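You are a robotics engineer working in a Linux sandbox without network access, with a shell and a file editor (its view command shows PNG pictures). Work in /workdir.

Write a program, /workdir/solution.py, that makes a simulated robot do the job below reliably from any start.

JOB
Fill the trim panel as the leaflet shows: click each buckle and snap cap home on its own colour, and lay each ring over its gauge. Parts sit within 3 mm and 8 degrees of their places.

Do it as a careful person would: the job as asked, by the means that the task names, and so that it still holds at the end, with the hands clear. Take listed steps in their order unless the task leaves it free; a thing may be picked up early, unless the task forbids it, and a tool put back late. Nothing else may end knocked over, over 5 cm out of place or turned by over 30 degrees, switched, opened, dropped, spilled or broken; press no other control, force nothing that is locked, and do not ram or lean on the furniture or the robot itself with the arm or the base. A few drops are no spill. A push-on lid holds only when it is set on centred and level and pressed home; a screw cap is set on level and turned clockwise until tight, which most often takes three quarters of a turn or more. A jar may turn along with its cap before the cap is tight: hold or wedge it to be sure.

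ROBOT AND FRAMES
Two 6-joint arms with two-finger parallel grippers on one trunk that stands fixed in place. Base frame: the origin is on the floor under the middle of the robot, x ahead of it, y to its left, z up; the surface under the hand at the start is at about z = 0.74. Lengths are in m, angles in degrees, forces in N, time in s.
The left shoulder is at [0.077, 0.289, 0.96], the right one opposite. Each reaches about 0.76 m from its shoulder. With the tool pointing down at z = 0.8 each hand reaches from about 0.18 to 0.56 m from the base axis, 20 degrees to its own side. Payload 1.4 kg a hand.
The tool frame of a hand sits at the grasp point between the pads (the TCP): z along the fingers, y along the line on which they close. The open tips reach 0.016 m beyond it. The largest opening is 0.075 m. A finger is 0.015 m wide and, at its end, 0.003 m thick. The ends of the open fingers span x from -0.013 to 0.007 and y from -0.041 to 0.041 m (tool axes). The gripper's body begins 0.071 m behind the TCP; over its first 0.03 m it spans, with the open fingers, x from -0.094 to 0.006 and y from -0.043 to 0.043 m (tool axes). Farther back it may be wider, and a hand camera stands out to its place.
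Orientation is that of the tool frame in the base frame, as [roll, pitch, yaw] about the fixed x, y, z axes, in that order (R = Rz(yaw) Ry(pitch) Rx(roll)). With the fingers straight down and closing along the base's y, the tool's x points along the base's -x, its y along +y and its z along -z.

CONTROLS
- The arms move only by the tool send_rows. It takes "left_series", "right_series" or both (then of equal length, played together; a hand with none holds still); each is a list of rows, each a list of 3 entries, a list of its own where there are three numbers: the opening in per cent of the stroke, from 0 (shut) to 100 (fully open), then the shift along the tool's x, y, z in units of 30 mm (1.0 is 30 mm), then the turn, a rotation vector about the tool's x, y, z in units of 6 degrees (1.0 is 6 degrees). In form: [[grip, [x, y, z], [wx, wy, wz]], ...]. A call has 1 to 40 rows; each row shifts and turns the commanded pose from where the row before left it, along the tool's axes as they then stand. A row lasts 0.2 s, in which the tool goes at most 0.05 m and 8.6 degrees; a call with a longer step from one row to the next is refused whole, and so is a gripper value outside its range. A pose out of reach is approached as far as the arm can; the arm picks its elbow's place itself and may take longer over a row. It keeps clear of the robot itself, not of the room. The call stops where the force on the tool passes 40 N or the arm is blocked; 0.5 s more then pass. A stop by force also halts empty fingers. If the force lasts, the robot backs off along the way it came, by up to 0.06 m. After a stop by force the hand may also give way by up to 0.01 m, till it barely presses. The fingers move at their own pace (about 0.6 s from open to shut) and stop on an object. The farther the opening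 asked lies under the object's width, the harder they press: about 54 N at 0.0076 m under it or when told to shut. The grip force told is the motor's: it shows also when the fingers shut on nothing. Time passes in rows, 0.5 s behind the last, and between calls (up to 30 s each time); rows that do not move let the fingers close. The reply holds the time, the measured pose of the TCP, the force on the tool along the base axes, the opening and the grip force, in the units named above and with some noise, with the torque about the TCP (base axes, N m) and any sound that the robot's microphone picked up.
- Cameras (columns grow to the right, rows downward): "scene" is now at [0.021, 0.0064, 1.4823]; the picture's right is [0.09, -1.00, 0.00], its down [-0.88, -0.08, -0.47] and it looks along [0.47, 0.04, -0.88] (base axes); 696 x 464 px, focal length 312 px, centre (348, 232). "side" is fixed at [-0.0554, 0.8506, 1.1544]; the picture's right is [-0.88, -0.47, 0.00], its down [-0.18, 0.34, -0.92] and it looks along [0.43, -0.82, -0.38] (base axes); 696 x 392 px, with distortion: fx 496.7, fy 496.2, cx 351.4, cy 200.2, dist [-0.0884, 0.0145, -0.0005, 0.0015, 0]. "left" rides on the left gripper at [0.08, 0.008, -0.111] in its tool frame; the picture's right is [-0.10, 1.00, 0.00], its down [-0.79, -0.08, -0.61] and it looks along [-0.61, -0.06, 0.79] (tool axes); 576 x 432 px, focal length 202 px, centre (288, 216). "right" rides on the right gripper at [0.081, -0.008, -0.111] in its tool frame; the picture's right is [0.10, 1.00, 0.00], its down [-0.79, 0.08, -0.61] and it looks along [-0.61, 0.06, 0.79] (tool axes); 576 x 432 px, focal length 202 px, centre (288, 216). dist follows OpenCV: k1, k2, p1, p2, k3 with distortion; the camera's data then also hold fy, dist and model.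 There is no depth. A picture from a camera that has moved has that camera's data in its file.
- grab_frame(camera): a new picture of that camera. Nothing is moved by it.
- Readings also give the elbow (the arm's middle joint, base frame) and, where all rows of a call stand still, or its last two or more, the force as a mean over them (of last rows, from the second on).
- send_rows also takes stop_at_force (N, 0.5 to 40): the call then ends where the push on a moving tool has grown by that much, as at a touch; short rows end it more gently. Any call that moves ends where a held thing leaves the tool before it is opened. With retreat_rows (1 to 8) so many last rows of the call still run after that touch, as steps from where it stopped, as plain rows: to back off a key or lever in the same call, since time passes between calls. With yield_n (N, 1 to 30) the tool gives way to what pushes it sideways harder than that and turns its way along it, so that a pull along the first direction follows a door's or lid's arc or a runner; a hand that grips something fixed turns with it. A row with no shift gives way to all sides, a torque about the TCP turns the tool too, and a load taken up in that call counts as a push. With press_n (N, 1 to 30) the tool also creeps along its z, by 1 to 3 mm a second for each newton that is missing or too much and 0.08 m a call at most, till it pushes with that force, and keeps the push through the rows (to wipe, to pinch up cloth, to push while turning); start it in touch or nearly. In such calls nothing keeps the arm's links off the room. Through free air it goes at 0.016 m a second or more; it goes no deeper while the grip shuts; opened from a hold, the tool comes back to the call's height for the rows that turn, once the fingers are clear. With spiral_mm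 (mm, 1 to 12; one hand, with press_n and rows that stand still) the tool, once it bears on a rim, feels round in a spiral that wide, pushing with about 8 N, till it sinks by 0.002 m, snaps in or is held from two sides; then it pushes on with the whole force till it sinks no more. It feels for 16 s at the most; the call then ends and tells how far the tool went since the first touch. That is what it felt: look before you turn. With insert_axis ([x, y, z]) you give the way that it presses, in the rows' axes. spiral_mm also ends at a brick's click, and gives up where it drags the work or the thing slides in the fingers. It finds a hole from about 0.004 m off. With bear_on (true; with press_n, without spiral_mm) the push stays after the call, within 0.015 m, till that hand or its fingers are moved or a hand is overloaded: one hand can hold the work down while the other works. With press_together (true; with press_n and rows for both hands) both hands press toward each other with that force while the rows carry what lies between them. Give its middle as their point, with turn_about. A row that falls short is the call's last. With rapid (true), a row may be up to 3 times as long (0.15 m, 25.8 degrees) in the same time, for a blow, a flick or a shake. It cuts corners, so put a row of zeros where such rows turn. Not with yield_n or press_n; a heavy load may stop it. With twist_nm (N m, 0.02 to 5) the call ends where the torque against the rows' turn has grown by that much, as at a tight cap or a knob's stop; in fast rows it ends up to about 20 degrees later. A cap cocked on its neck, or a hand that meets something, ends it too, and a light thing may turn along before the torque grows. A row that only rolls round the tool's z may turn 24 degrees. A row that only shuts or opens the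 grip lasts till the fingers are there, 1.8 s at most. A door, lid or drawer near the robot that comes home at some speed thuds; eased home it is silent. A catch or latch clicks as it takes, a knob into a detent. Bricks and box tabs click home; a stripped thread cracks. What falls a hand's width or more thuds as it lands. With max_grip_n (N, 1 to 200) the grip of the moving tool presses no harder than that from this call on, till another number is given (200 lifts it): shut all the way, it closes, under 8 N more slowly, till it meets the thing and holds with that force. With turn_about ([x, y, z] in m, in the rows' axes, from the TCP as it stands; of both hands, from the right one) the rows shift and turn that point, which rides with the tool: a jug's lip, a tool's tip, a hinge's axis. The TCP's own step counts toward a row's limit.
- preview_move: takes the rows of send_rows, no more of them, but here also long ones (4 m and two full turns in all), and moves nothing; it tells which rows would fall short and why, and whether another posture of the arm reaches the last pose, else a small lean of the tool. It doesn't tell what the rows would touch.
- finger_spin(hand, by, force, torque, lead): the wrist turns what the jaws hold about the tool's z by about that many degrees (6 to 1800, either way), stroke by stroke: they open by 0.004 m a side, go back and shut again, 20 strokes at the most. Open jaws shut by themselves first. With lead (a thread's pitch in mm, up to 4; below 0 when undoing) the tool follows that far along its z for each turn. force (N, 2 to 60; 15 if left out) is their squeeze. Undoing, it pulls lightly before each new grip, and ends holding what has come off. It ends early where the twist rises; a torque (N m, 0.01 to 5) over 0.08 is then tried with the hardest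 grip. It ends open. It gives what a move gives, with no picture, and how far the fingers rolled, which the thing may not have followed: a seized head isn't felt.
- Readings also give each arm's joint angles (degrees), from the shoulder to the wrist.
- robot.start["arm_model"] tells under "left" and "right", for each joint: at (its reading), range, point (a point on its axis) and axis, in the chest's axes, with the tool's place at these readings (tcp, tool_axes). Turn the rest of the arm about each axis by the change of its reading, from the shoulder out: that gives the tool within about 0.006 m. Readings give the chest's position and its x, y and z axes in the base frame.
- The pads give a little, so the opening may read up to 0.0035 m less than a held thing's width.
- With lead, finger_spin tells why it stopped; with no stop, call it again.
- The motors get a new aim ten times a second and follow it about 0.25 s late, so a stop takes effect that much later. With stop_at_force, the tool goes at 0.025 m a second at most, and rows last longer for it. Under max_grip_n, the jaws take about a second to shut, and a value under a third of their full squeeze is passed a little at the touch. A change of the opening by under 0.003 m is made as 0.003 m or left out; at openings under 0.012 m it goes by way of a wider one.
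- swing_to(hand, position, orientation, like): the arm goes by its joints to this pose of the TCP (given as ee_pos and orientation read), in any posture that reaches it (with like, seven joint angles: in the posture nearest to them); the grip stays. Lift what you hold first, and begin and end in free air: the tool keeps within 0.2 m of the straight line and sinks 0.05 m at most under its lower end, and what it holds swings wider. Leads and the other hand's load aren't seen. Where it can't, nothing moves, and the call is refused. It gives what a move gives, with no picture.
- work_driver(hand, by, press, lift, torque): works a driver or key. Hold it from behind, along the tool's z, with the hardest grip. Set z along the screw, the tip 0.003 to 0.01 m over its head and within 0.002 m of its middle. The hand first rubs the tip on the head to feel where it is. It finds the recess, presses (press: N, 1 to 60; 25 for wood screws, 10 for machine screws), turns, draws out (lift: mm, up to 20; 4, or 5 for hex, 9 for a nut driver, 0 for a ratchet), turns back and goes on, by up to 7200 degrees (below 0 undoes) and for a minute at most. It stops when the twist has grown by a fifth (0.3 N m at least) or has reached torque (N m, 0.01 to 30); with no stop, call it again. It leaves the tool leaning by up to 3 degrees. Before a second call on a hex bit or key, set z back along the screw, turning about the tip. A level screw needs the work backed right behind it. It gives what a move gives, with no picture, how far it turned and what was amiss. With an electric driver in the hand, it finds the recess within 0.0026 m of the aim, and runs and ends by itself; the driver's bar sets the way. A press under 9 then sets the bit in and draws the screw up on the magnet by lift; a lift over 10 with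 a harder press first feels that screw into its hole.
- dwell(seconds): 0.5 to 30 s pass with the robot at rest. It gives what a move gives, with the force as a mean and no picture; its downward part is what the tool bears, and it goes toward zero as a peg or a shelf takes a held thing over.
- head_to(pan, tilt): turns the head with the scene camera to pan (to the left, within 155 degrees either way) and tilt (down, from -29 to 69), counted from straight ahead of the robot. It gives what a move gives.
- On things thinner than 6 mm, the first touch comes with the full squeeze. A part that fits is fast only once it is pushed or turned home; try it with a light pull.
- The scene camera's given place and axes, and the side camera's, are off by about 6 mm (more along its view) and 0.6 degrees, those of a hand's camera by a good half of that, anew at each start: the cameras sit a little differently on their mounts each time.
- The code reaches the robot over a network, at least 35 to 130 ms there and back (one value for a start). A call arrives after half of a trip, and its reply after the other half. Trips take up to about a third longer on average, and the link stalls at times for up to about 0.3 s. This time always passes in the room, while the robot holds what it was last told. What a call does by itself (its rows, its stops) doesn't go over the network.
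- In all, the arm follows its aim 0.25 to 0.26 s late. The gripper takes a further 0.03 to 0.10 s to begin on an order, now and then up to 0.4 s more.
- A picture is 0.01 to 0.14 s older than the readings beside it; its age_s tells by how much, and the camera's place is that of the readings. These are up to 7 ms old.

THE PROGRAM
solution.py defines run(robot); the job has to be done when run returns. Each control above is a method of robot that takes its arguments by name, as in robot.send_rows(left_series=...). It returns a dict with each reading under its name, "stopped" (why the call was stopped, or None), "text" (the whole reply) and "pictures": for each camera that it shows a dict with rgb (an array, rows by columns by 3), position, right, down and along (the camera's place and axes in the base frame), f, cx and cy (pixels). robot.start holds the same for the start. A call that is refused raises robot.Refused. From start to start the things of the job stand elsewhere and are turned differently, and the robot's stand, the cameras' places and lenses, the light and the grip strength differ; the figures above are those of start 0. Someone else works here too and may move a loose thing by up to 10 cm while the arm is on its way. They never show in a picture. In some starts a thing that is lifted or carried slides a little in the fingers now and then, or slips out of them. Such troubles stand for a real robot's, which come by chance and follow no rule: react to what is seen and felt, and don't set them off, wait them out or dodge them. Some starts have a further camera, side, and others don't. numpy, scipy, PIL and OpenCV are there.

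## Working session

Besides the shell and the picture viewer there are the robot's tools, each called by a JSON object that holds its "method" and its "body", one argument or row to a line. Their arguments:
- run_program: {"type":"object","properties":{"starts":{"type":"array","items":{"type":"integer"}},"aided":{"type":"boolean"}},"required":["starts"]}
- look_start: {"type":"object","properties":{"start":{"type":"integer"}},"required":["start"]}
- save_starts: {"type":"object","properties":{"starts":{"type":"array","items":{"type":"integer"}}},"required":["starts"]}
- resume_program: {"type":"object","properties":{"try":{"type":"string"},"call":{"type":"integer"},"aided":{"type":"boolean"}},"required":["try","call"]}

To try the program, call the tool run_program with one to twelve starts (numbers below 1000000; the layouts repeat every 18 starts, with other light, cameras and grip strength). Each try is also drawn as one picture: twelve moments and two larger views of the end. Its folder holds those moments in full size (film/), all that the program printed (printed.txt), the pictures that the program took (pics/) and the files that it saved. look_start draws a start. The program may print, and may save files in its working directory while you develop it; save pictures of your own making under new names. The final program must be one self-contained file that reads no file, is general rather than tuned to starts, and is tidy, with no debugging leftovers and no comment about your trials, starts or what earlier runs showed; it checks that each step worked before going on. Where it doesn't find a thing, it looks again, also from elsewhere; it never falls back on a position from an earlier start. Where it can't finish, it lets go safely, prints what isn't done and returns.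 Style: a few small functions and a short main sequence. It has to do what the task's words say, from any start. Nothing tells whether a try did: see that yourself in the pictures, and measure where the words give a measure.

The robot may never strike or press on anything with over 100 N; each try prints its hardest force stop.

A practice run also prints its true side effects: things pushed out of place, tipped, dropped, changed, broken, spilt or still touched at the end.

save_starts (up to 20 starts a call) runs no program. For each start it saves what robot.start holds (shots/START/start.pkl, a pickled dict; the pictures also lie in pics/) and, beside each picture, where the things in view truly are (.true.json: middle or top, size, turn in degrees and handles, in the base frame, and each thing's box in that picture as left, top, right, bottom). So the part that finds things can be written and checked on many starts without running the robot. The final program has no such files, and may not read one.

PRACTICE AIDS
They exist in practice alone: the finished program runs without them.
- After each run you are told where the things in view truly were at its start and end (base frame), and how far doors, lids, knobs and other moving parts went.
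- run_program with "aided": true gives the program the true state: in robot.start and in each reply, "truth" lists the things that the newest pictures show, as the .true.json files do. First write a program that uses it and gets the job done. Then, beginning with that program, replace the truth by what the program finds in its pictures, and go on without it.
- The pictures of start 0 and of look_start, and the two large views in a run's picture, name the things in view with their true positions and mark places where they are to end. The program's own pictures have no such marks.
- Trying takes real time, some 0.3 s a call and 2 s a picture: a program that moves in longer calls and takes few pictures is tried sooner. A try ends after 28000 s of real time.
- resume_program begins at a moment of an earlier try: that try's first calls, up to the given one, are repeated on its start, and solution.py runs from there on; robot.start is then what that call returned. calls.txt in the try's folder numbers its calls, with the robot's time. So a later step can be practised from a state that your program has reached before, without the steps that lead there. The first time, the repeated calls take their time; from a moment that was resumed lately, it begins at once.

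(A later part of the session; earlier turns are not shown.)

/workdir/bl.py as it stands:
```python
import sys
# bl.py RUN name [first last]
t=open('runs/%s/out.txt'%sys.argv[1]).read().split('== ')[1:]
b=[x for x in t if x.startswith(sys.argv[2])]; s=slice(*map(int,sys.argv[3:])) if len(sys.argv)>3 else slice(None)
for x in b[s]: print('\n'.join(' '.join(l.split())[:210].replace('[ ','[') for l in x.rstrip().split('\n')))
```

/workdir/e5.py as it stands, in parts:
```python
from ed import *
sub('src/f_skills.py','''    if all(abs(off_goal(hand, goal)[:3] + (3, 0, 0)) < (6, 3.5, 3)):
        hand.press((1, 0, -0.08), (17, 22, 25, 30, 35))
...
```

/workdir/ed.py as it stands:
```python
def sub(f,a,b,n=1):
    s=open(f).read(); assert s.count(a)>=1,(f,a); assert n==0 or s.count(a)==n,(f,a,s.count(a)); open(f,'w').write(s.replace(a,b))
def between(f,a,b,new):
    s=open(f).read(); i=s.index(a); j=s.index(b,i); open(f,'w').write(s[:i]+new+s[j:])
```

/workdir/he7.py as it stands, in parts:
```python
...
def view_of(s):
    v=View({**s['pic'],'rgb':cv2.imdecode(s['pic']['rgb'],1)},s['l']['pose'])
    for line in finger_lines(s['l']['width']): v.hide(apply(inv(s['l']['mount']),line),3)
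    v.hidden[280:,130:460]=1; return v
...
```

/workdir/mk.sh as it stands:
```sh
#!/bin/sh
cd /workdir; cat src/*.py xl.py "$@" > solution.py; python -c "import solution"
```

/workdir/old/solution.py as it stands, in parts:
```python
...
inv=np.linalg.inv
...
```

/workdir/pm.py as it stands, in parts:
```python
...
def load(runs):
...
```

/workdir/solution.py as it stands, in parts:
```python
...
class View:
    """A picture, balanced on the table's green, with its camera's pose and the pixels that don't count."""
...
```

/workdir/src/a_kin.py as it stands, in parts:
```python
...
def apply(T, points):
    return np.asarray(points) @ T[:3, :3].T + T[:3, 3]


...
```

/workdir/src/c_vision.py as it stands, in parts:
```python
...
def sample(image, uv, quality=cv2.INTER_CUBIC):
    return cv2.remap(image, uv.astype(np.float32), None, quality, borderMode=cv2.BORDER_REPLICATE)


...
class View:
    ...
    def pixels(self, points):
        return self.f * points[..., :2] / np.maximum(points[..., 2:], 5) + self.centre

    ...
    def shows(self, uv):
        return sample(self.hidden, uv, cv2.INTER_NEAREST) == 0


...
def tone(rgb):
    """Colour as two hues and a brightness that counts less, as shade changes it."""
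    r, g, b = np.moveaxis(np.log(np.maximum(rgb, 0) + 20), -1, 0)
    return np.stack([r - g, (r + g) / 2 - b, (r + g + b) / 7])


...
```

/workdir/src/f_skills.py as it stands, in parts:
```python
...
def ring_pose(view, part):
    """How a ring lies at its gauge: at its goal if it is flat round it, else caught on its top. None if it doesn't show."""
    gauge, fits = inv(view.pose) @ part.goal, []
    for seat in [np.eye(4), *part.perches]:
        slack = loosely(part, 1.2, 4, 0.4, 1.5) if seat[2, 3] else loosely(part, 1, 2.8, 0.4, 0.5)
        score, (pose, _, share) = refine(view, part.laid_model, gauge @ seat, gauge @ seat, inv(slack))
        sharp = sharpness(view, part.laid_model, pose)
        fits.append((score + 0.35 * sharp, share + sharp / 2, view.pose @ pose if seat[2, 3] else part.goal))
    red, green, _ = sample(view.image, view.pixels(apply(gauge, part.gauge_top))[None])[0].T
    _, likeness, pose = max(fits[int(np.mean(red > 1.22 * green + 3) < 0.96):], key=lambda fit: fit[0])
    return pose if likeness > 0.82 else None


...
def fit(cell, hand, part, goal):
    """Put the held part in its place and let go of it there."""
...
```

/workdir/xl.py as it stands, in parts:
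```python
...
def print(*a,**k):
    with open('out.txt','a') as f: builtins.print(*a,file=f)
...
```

View /workdir/v/a.png

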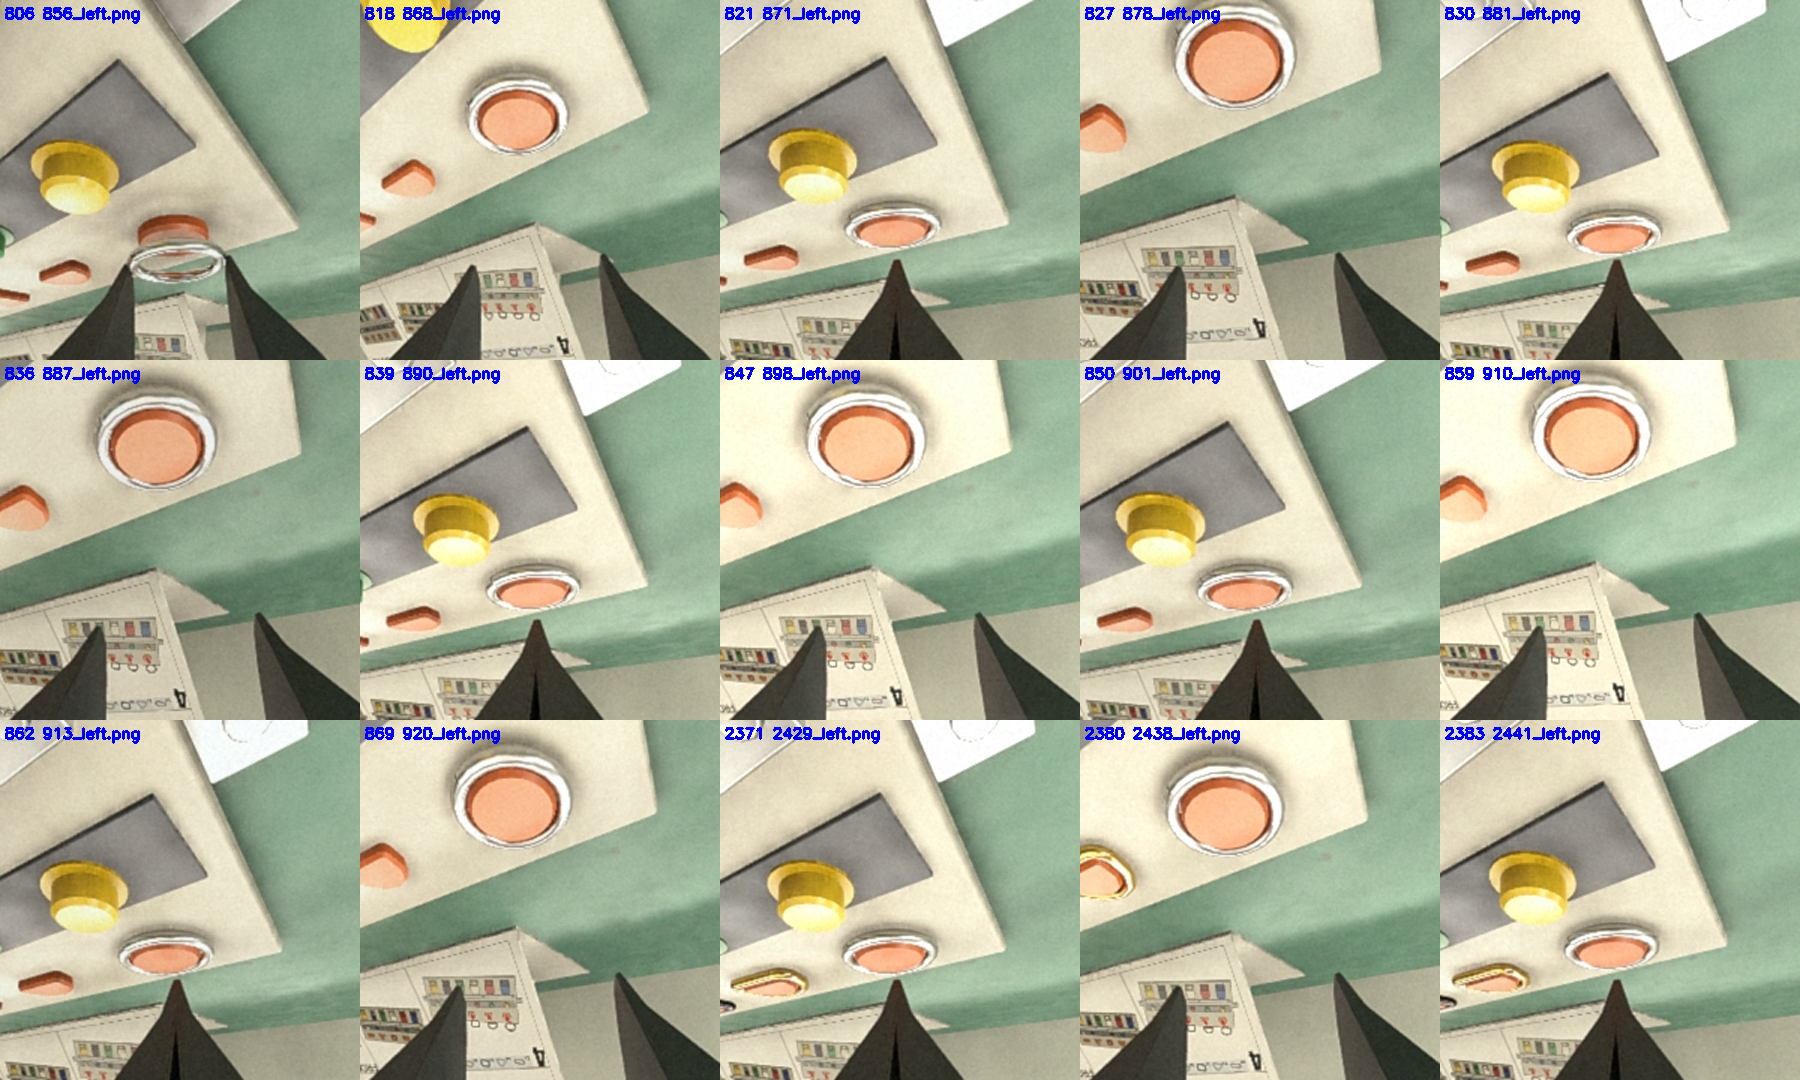

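```bash
cd /workdir; cat he8.py | head -50; python - <<'EOF'
from solution import *
import json
for n,(u,v) in {868:(517-360,120),878:(1235-1080,63),887:(157,452-360),898:(866-720,448-360),920:(512-360,808-720),2438:(1227-1080,816-720)}.items():
    f='runs/053_start2017/pics/%d_left'%n; p=json.load(open(f+'.json')); p['rgb']=cv2.imread(f+'.png')[...,::-1]; V=View(p,np.eye(4))
    x,y=int(168+u/1.5),int(20+v/1.5); a=V.image[y-12:y+12,x-14:x+14].reshape(-1,3); raw=p['rgb'][y-12:y+12,x-14:x+14].reshape(-1,3)
    print(n,'raw',np.median(raw,0),'gain',V.gain.round(2),'balanced',np.median(a,0).round(),'share',np.mean(a[:,0]>1.22*a[:,1]+3).round(2))
EOF
```

```text
import pickle,numpy as np
O=pickle.load(open('he7.pkl','rb'))
for r,i,s,k,own,f,t in O:
    sc=f[:,0]+.35*f[:,1]; sc[0]-=9*(t<.96); b=sc.argmax(); v=f[b,2]+.5*f[b,1]
    if f[b,5]>.8 and ((k=='none' and v>.68) or (k in('home','perch') and (v<.95 or (b==0)!=(k=='home')))): print(r,i,s,k,own,'flat' if b==0 else 'perch','%.2f  %.2f %.2f top %.2f'%(v,f[b,2],f[b,1],t), 'gap %.2f'%(f[0,0]+.35*f[0,1]-sc[1:].max()))
868 raw [248. 183. 140.] gain [0.69 0.74 0.74] balanced [172. 136. 104.] share 0.89
878 raw [248. 185. 143.] gain [0.7  0.75 0.76] balanced [175. 139. 108.] share 0.71
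887 raw [234. 176. 137.] gain [0.74 0.79 0.79] balanced [173. 140. 109.] share 0.4
898 raw [255. 206. 160.] gain [0.63 0.68 0.68] balanced [161. 139. 108.] share 0.0
920 raw [250. 188. 145.] gain [0.69 0.74 0.74] balanced [174. 140. 108.] share 0.58
2438 raw [255. 196. 153.] gain [0.66 0.71 0.71] balanced [169. 139. 109.] share 0.07
```

```bash
cd /workdir; ./mk.sh; cat he7.py; cat hs3.py
```

```text
from solution import *
S=pickle.load(open('home3.pkl','rb')); R={s:Ring(s) for s in GAUGES}; O=[]
def view_of(s):
    v=View({**s['pic'],'rgb':cv2.imdecode(s['pic']['rgb'],1)},s['l']['pose'])
    for line in finger_lines(s['l']['width']): v.hide(apply(inv(s['l']['mount']),line),3)
    v.hidden[280:,130:460]=1; return v
if __name__=='__main__':
  for s in S:
   view=view_of(s)
   for sh,kind,own in s['G']:
    part=R[sh]; gauge, fits = inv(view.pose) @ part.goal, []
    n=len(trace(RING_LINES[sh],3.2)[0]); outer=tuple(a[:n] for a in part.laid_model)
    for seat in [np.eye(4), *part.perches]:
        slack = loosely(part, 1.2, 4, 0.4, 1.5) if seat[2, 3] else loosely(part, 1, 2.8, 0.4, 0.5)
        score, (pose, _, share) = refine(view, part.laid_model, gauge @ seat, gauge @ seat, inv(slack))
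        _,uv,nn=silhouette(view,outer,pose); off,tr,vis=find_edges(view,uv,nn,contrast(view,outer),2)
        fits.append((score,sharpness(view, part.laid_model, pose),share,sharpness(view,outer,pose),((abs(off)<.8)&(tr>.1)).sum()/max(vis.sum(),1),vis.mean(),*untwist(inv(gauge)@pose)))
    red, green, _ = sample(view.image, view.pixels(apply(gauge, part.gauge_top))[None])[0].T
    O.append((s['run'],s['i'],sh,kind,own,np.array(fits),np.mean(red > 1.22 * green + 3)))
  pickle.dump(O,open('he7.pkl','wb'))
from solution import *
import glob,re,sys
NM=dict(round='round ring',D='d-shaped ring',square='square ring',triangle='triangle ring',oval='oval ring')
S=[]
for d in sorted(sum([glob.glob('runs/%s_start*'%r) for r in sys.argv[1:]],[])):
    _,L,M=pickle.load(open(d+'/log.pkl','rb'))
    ck=sorted(glob.glob(d+'/ck*'))[0]; p=pickle.load(open(ck,'rb'))['panel']; P=(round((p[0,3]-445)/50)*50+445,round(p[1,3]/50)*50)
    for i,l in enumerate(L):
        if l['tag']:
            s0=l['tag'][1].split()[0]; names=list(NM); k=names.index(s0); G=[]
            for s in names[k:k+2]:
                t=[t for t in l['pic']['truth'] if t['name']==NM[s]]; kind='none'
                if t:
                    t=t[0]; c=1000*np.array(t['centre'])-(*P,748); off=norm(c[:2]-GAUGES[s])
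                    kind='none' if off>45 else 'home' if c[2]<4.2 and t['tilt']<2 and off<7 else 'perch' if off<14 else 'near'
                if s==s0 or kind=='none': G.append((s,kind,s==s0))
            ok,png=cv2.imencode('.png',l['pic']['rgb'])
            S.append(dict(run=d[5:8]+'_'+d.split('start')[1],i=i,G=G,l={k:l[k] for k in('pose','mount','width')},pic={**l['pic'],'truth':None,'rgb':png}))
pickle.dump(S,open('home3.pkl','wb'))
import collections; print(collections.Counter(g for s in S for g in s['G']))
```

```bash
cd /workdir; ls runs | sed 's/_start.*//' | uniq | tr '\n' ' '; python - <<'EOF'
import pickle
S=pickle.load(open('/workdir/home3.pkl','rb')); print(sorted({s['run'][:3] for s in S}),len(S))
EOF
cp home3.pkl home3a.pkl; python hs3.py 052; python - <<'EOF'
import pickle
A=pickle.load(open('/workdir/home3a.pkl','rb')); B=pickle.load(open('/workdir/home3.pkl','rb')); pickle.dump(A+B,open('/workdir/home3.pkl','wb'))
EOF
cat > he9.py <<'EOF'
from he7 import *
import json,glob,os
rows=[]
def measures(top):
    med=np.median(top,0); red,green,blue=top.T
    t=tone(top).T; d=t-tone(med)
    return [np.mean(red>1.22*green+3),np.mean(red>1.12*green+3),np.mean(abs(d[:,0])<0.1),np.mean(norm(d,axis=1)<0.12),np.mean(norm(d,axis=1)<0.16),np.mean(d[:,0]>-0.08),np.mean(red/green>0.92*med[0]/med[1]),med[0]/med[1]]
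for s in S:
    view=view_of(s)
    for sh,kind,own in s['G']:
        part=R[sh]; gauge=inv(view.pose)@part.goal; uv=view.pixels(apply(gauge,part.gauge_top))
        if view.shows(uv[None]).mean()<.99 or not own: continue
        rows.append((kind,s['run'],s['i'],sh,measures(sample(view.image,uv[None])[0])))
np.set_printoptions(precision=2)
for kind in('home','perch'):
    M=np.array([r[4] for r in rows if r[0]==kind]); print(kind,len(M),'share under .96:',(M<.96).sum(0)[:-1],'ratio',np.percentile(M[:,-1],[0,2,10,50,100]))
for r in rows:
    if (r[0]=='home' and min(r[4][:-1])<.97) or (r[0]=='perch' and max(r[4][:-1])>.95 and min(r[4][:-1])<.96): print(r[:4],np.array(r[4]))
EOF
python he9.py
```

```text
002 003 004 005 006 007 008 009 010 011 012 013 014 015 016 017 018 019 020 021 022 023 024 025 026 027 028 029 030 031 032 033 034 035 036 037 038 039 040 041 042 043 044 045 046 047 048 049 050 051 052 053 ['038', '039', '048', '051'] 313
Counter({('triangle', 'home', True): 13, ('oval', 'none', False): 13, ('oval', 'home', True): 13, ('round', 'home', True): 12, ('D', 'none', False): 12, ('D', 'home', True): 12, ('square', 'none', False): 12, ('square', 'home', True): 12, ('triangle', 'none', False): 12})
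home 267 share under .96: [ 7  1  2 21 10  3  4] ratio [1.14 1.26 1.39 1.74 2.39]
perch 48 share under .96: [33 32 36 45 42 36 35] ratio [1.16 1.17 1.33 1.71 2.09]
('perch', '038_72', 27, 'round') [1.   1.   1.   0.94 0.99 1.   1.   1.79]
('perch', '038_72', 42, 'D') [1.   1.   0.71 0.3  0.47 0.76 0.66 1.86]
('perch', '038_72', 50, 'D') [1.   1.   0.95 0.85 0.93 1.   1.   1.65]
('perch', '038_72', 60, 'square') [0.96 0.97 0.92 0.77 0.81 0.89 0.93 1.57]
('home', '038_73', 75, 'triangle') [1.   1.   1.   0.95 0.98 1.   1.   1.62]
('home', '038_78', 22, 'round') [1.   1.   0.97 0.92 0.94 0.96 0.95 1.96]
('perch', '038_78', 113, 'oval') [1.   1.   1.   0.87 0.91 1.   1.   1.81]
('perch', '038_80', 23, 'round') [1.   1.   0.97 0.81 0.91 0.96 0.96 1.83]
('perch', '038_80', 56, 'square') [1.   1.   1.   0.76 0.88 1.   1.   1.9 ]
('home', '038_80', 58, 'square') [1.   1.   0.97 0.92 0.93 1.   1.   1.86]
('perch', '038_80', 83, 'triangle') [1.   1.   0.99 0.82 0.92 0.99 0.99 1.86]
('perch', '038_80', 92, 'triangle') [1.   1.   0.99 0.77 0.86 1.   1.   1.89]
('home', '038_80', 104, 'oval') [1.   1.   0.99 1.   1.   0.97 0.96 1.75]
('home', '038_80', 113, 'oval') [1.   1.   0.98 0.99 1.   0.95 0.94 1.75]
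('home', '038_85', 82, 'triangle') [0.86 1.   1.   1.   1.   1.   1.   1.26]
('perch', '038_85', 91, 'triangle') [1.   1.   0.97 0.73 0.81 0.99 0.99 1.52]
('perch', '038_88', 50, 'D') [1.   1.   1.   0.94 1.   1.   1.   1.73]
('home', '038_88', 66, 'square') [1.   1.   1.   0.91 1.   1.   1.   1.83]
('home', '038_88', 68, 'square') [1.   1.   1.   0.73 0.9  1.   1.   1.88]
('home', '038_88', 75, 'square') [1.   1.   1.   0.82 1.   1.   1.   1.81]
('home', '038_88', 77, 'square') [1.   1.   1.   0.7  0.84 1.   1.   1.87]
('home', '038_88', 79, 'square') [1.   1.   1.   0.74 0.88 1.   1.   1.86]
('home', '038_88', 101, 'triangle') [1.   1.   1.   0.81 0.99 1.   1.   1.87]
('perch', '038_88', 106, 'triangle') [0.99 0.99 0.89 0.77 0.87 0.88 0.88 1.9 ]
('home', '038_88', 108, 'triangle') [1.   1.   1.   0.96 0.99 1.   1.   1.9 ]
('perch', '038_88', 116, 'oval') [1.   1.   1.   0.95 0.98 1.   1.   2.09]
('home', '039_92', 146, 'square') [1.   1.   0.72 0.65 0.7  1.   1.   1.49]
('home', '039_92', 166, 'oval') [1.   1.   1.   0.84 0.99 1.   1.   1.39]
('home', '039_95', 142, 'square') [1.   1.   0.91 0.54 0.86 0.83 0.8  1.72]
('home', '039_96', 169, 'triangle') [1.   1.   1.   0.97 0.99 1.   1.   1.9 ]
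('home', '039_99', 244, 'triangle') [1.   1.   0.99 0.95 0.97 0.98 0.97 1.83]
('home', '048_105', 181, 'triangle') [0.72 1.   1.   1.   1.   1.   1.   1.27]
('home', '048_106', 143, 'square') [1.   1.   0.99 0.85 0.94 1.   1.   1.66]
('home', '048_106', 158, 'triangle') [1.   1.   1.   0.72 0.83 1.   1.   1.87]
('home', '048_114', 121, 'round') [1.   1.   0.99 0.96 0.97 0.99 0.99 2.04]
('home', '048_116', 122, 'round') [1.   1.   1.   0.85 0.98 1.   1.   1.38]
('home', '048_116', 137, 'D') [0.34 1.   1.   1.   1.   1.   1.   1.23]
('home', '048_117', 128, 'round') [0.   0.47 1.   1.   1.   1.   1.   1.14]
('home', '048_117', 130, 'round') [0.96 1.   1.   1.   1.   1.   1.   1.27]
('home', '048_117', 149, 'square') [0.22 1.   1.   1.   1.   1.   1.   1.23]
('perch', '048_119', 150, 'oval') [0.91 0.96 0.79 0.78 0.79 0.78 0.77 1.72]
('home', '052_146', 113, 'round') [1.   1.   0.99 0.96 0.99 0.99 0.99 1.9 ]
('home', '052_146', 134, 'square') [1.   1.   1.   0.89 0.97 1.   1.   1.95]
('home', '052_149', 139, 'square') [1.   1.   1.   0.69 0.94 0.99 0.96 1.98]
('home', '052_150', 160, 'triangle') [1.   1.   1.   0.95 0.96 0.99 0.99 2.06]
('home', '052_152', 127, 'round') [1.   1.   0.98 0.86 0.99 1.   1.   1.34]
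('home', '052_152', 164, 'triangle') [0.82 1.   0.99 0.97 1.   1.   1.   1.26]
('home', '052_152', 177, 'oval') [0.8  1.   1.   1.   1.   1.   1.   1.25]
```

```bash
cd /workdir; cat > e6.py <<'EOF'
from ed import *
sub('src/f_skills.py','''    _, likeness, pose = max(fits[int(np.mean(red > 1.22 * green + 3) < 0.96):], key=lambda fit: fit[0])
''','''    orange = red / (green + 1)
    covered = np.mean(orange < min(1.24, 0.92 * np.median(orange))) > 0.04
    _, likeness, pose = max(fits[int(covered):], key=lambda fit: fit[0])
''')
sub('he7.py','np.mean(red > 1.22 * green + 3)','np.mean(red/(green+1) >= min(1.24, 0.92*np.median(red/(green+1))))')
EOF
python e6.py; ./mk.sh; time python he7.py; python he8.py
```

```text
038_72 122 oval perch True perch 0.82  0.74 0.18 top 0.60 gap -0.38
038_80 37 square none False flat 0.86  0.57 0.57 top 1.00 gap 0.10
038_80 44 square none False flat 0.78  0.47 0.61 top 1.00 gap 0.09
038_80 53 square perch True perch 0.93  0.57 0.72 top 0.65 gap -0.06
038_80 54 square perch True perch 0.76  0.53 0.47 top 1.00 gap -0.45
038_85 47 square none False perch 0.76  0.72 0.06 top 1.00 gap -0.29
038_85 52 D perch True perch 0.93  0.68 0.49 top 0.77 gap -0.26
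038_85 54 square none False perch 0.79  0.55 0.47 top 0.97 gap -0.00
039_95 163 oval home True flat 0.90  0.89 0.02 top 1.00 gap 0.17
039_97 132 square none False flat 0.74  0.55 0.38 top 1.00 gap 0.18
048_106 128 square none False perch 0.74  0.53 0.44 top 1.00 gap -0.04
048_107 111 square none False flat 0.76  0.55 0.42 top 1.00 gap 0.08
048_114 137 square none False flat 0.76  0.50 0.52 top 1.00 gap 0.16
048_116 137 D home True flat 0.80  0.68 0.24 top 1.00 gap 0.22
048_116 139 D home True flat 0.91  0.68 0.44 top 1.00 gap 0.36
048_116 139 square none False flat 0.74  0.50 0.48 top 1.00 gap 0.08
051_120 224 D none True flat 1.26  0.89 0.72 top 1.00 gap 0.28
051_120 239 square none True flat 1.50  1.00 1.00 top 1.00 gap 0.20
051_120 250 oval none True flat 1.26  0.88 0.78 top 1.00 gap 0.29
051_122 293 square none True perch 0.74  0.62 0.23 top 1.00 gap -0.11
051_122 293 triangle none False perch 0.79  0.62 0.33 top 1.00 gap -0.03
051_122 297 square none True flat 0.75  0.55 0.40 top 1.00 gap 0.23
051_122 334 square none False perch 0.69  0.51 0.35 top 1.00 gap -0.03
051_124 278 square none False perch 0.68  0.50 0.37 top 1.00 gap -0.08
051_124 290 square none True perch 0.75  0.62 0.25 top 1.00 gap -0.10
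051_124 290 triangle none False perch 0.82  0.60 0.44 top 1.00 gap -0.04
051_125 243 square none False perch 0.77  0.65 0.23 top 1.00 gap -0.07
051_125 310 oval perch True flat 1.31  0.93 0.75 top 1.00 gap 0.19
051_126 182 square none False perch 0.74  0.65 0.19 top 1.00 gap -0.23
051_129 456 square none True perch 0.72  0.53 0.38 top 1.00 gap -0.23
051_130 271 square none False perch 0.73  0.57 0.31 top 0.79 gap -0.22
051_130 288 square none True perch 0.81  0.57 0.48 top 0.68 gap -0.37
051_130 290 square none True perch 0.93  0.68 0.50 top 0.93 gap -0.02
051_130 292 square none True perch 1.10  0.82 0.55 top 0.89 gap -0.25
051_130 294 square none True perch 1.05  0.72 0.64 top 1.00 gap -0.22
051_130 296 square none True perch 1.13  0.85 0.56 top 1.00 gap -0.26
052_146 124 square none False perch 0.70  0.47 0.45 top 1.00 gap -0.09
052_147 123 square none False perch 0.71  0.55 0.33 top 1.00 gap -0.01
052_148 119 square none False flat 0.69  0.50 0.39 top 1.00 gap 0.06
052_150 141 D home True flat 0.88  0.75 0.27 top 1.00 gap 0.08
052_150 141 square none False flat 0.70  0.47 0.45 top 1.00 gap 0.05
052_151 118 square none False perch 0.71  0.50 0.42 top 1.00 gap -0.05
052_151 147 oval home True flat 0.89  0.85 0.09 top 1.00 gap 0.05
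052_154 121 square none False perch 0.71  0.50 0.42 top 1.00 gap -0.08
real	1m48.281s
user	1m48.039s
sys	0m0.351s
```

```bash
cd /workdir; python - <<'EOF'
from he7 import *
ims=[]
for run,i in (('051_120',224),('051_120',239),('051_120',250),('051_125',310),('051_130',296)):
    s=[s for s in S if s['run']==run and s['i']==i][0]; v=view_of(s); part=R[s['G'][0][0]]; c=np.clip(v.pixels((inv(v.pose)@part.goal)[:3,3]),60,(516,372)).astype(int)
    im=cv2.imdecode(s['pic']['rgb'],1)[...,::-1][c[1]-60:c[1]+60,c[0]-60:c[0]+60]; im=cv2.resize(im,(360,360),interpolation=cv2.INTER_CUBIC); cv2.putText(im,'%s %d'%(run,i),(4,18),0,.6,(255,0,0),2); ims.append(im)
cv2.imwrite('v/a.png',np.hstack(ims))
EOF
python bl.py 051_start125 "oval ring" | grep home | tail -3
```

```text
home False None 265 T[582, -181, 746] y-88.0 t13
home True [0. 0. 0. 0. 0. 0.] 310 T[571, -110, 751] y-89.0 t180
```

View /workdir/v/a.png

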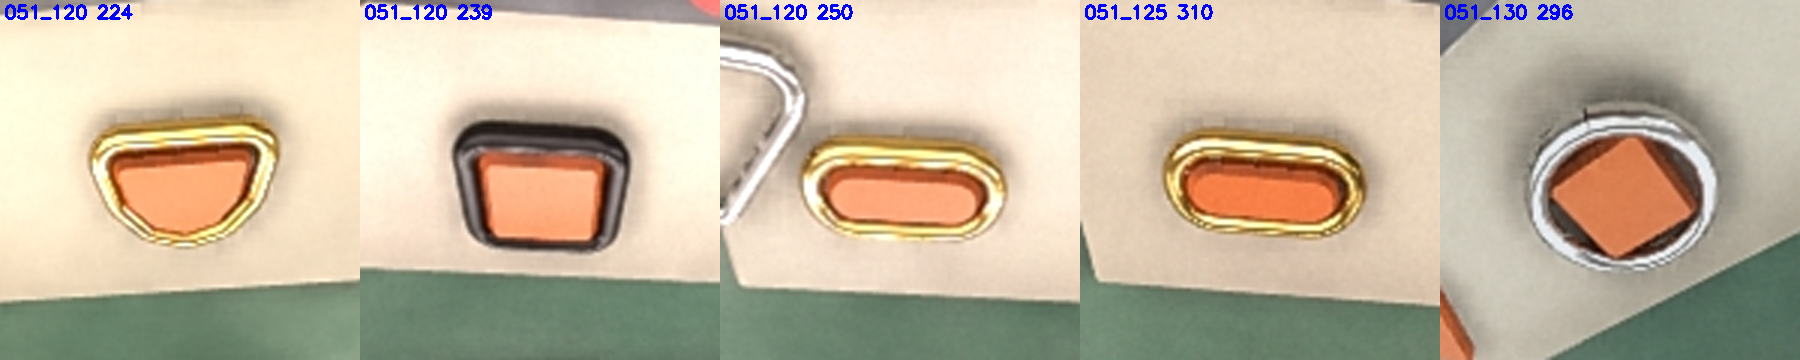

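```bash
cd /workdir; ./mk.sh; mkdir -p old/src_v7; cp src/*.py old/src_v7/
```

```text
(no output)
```

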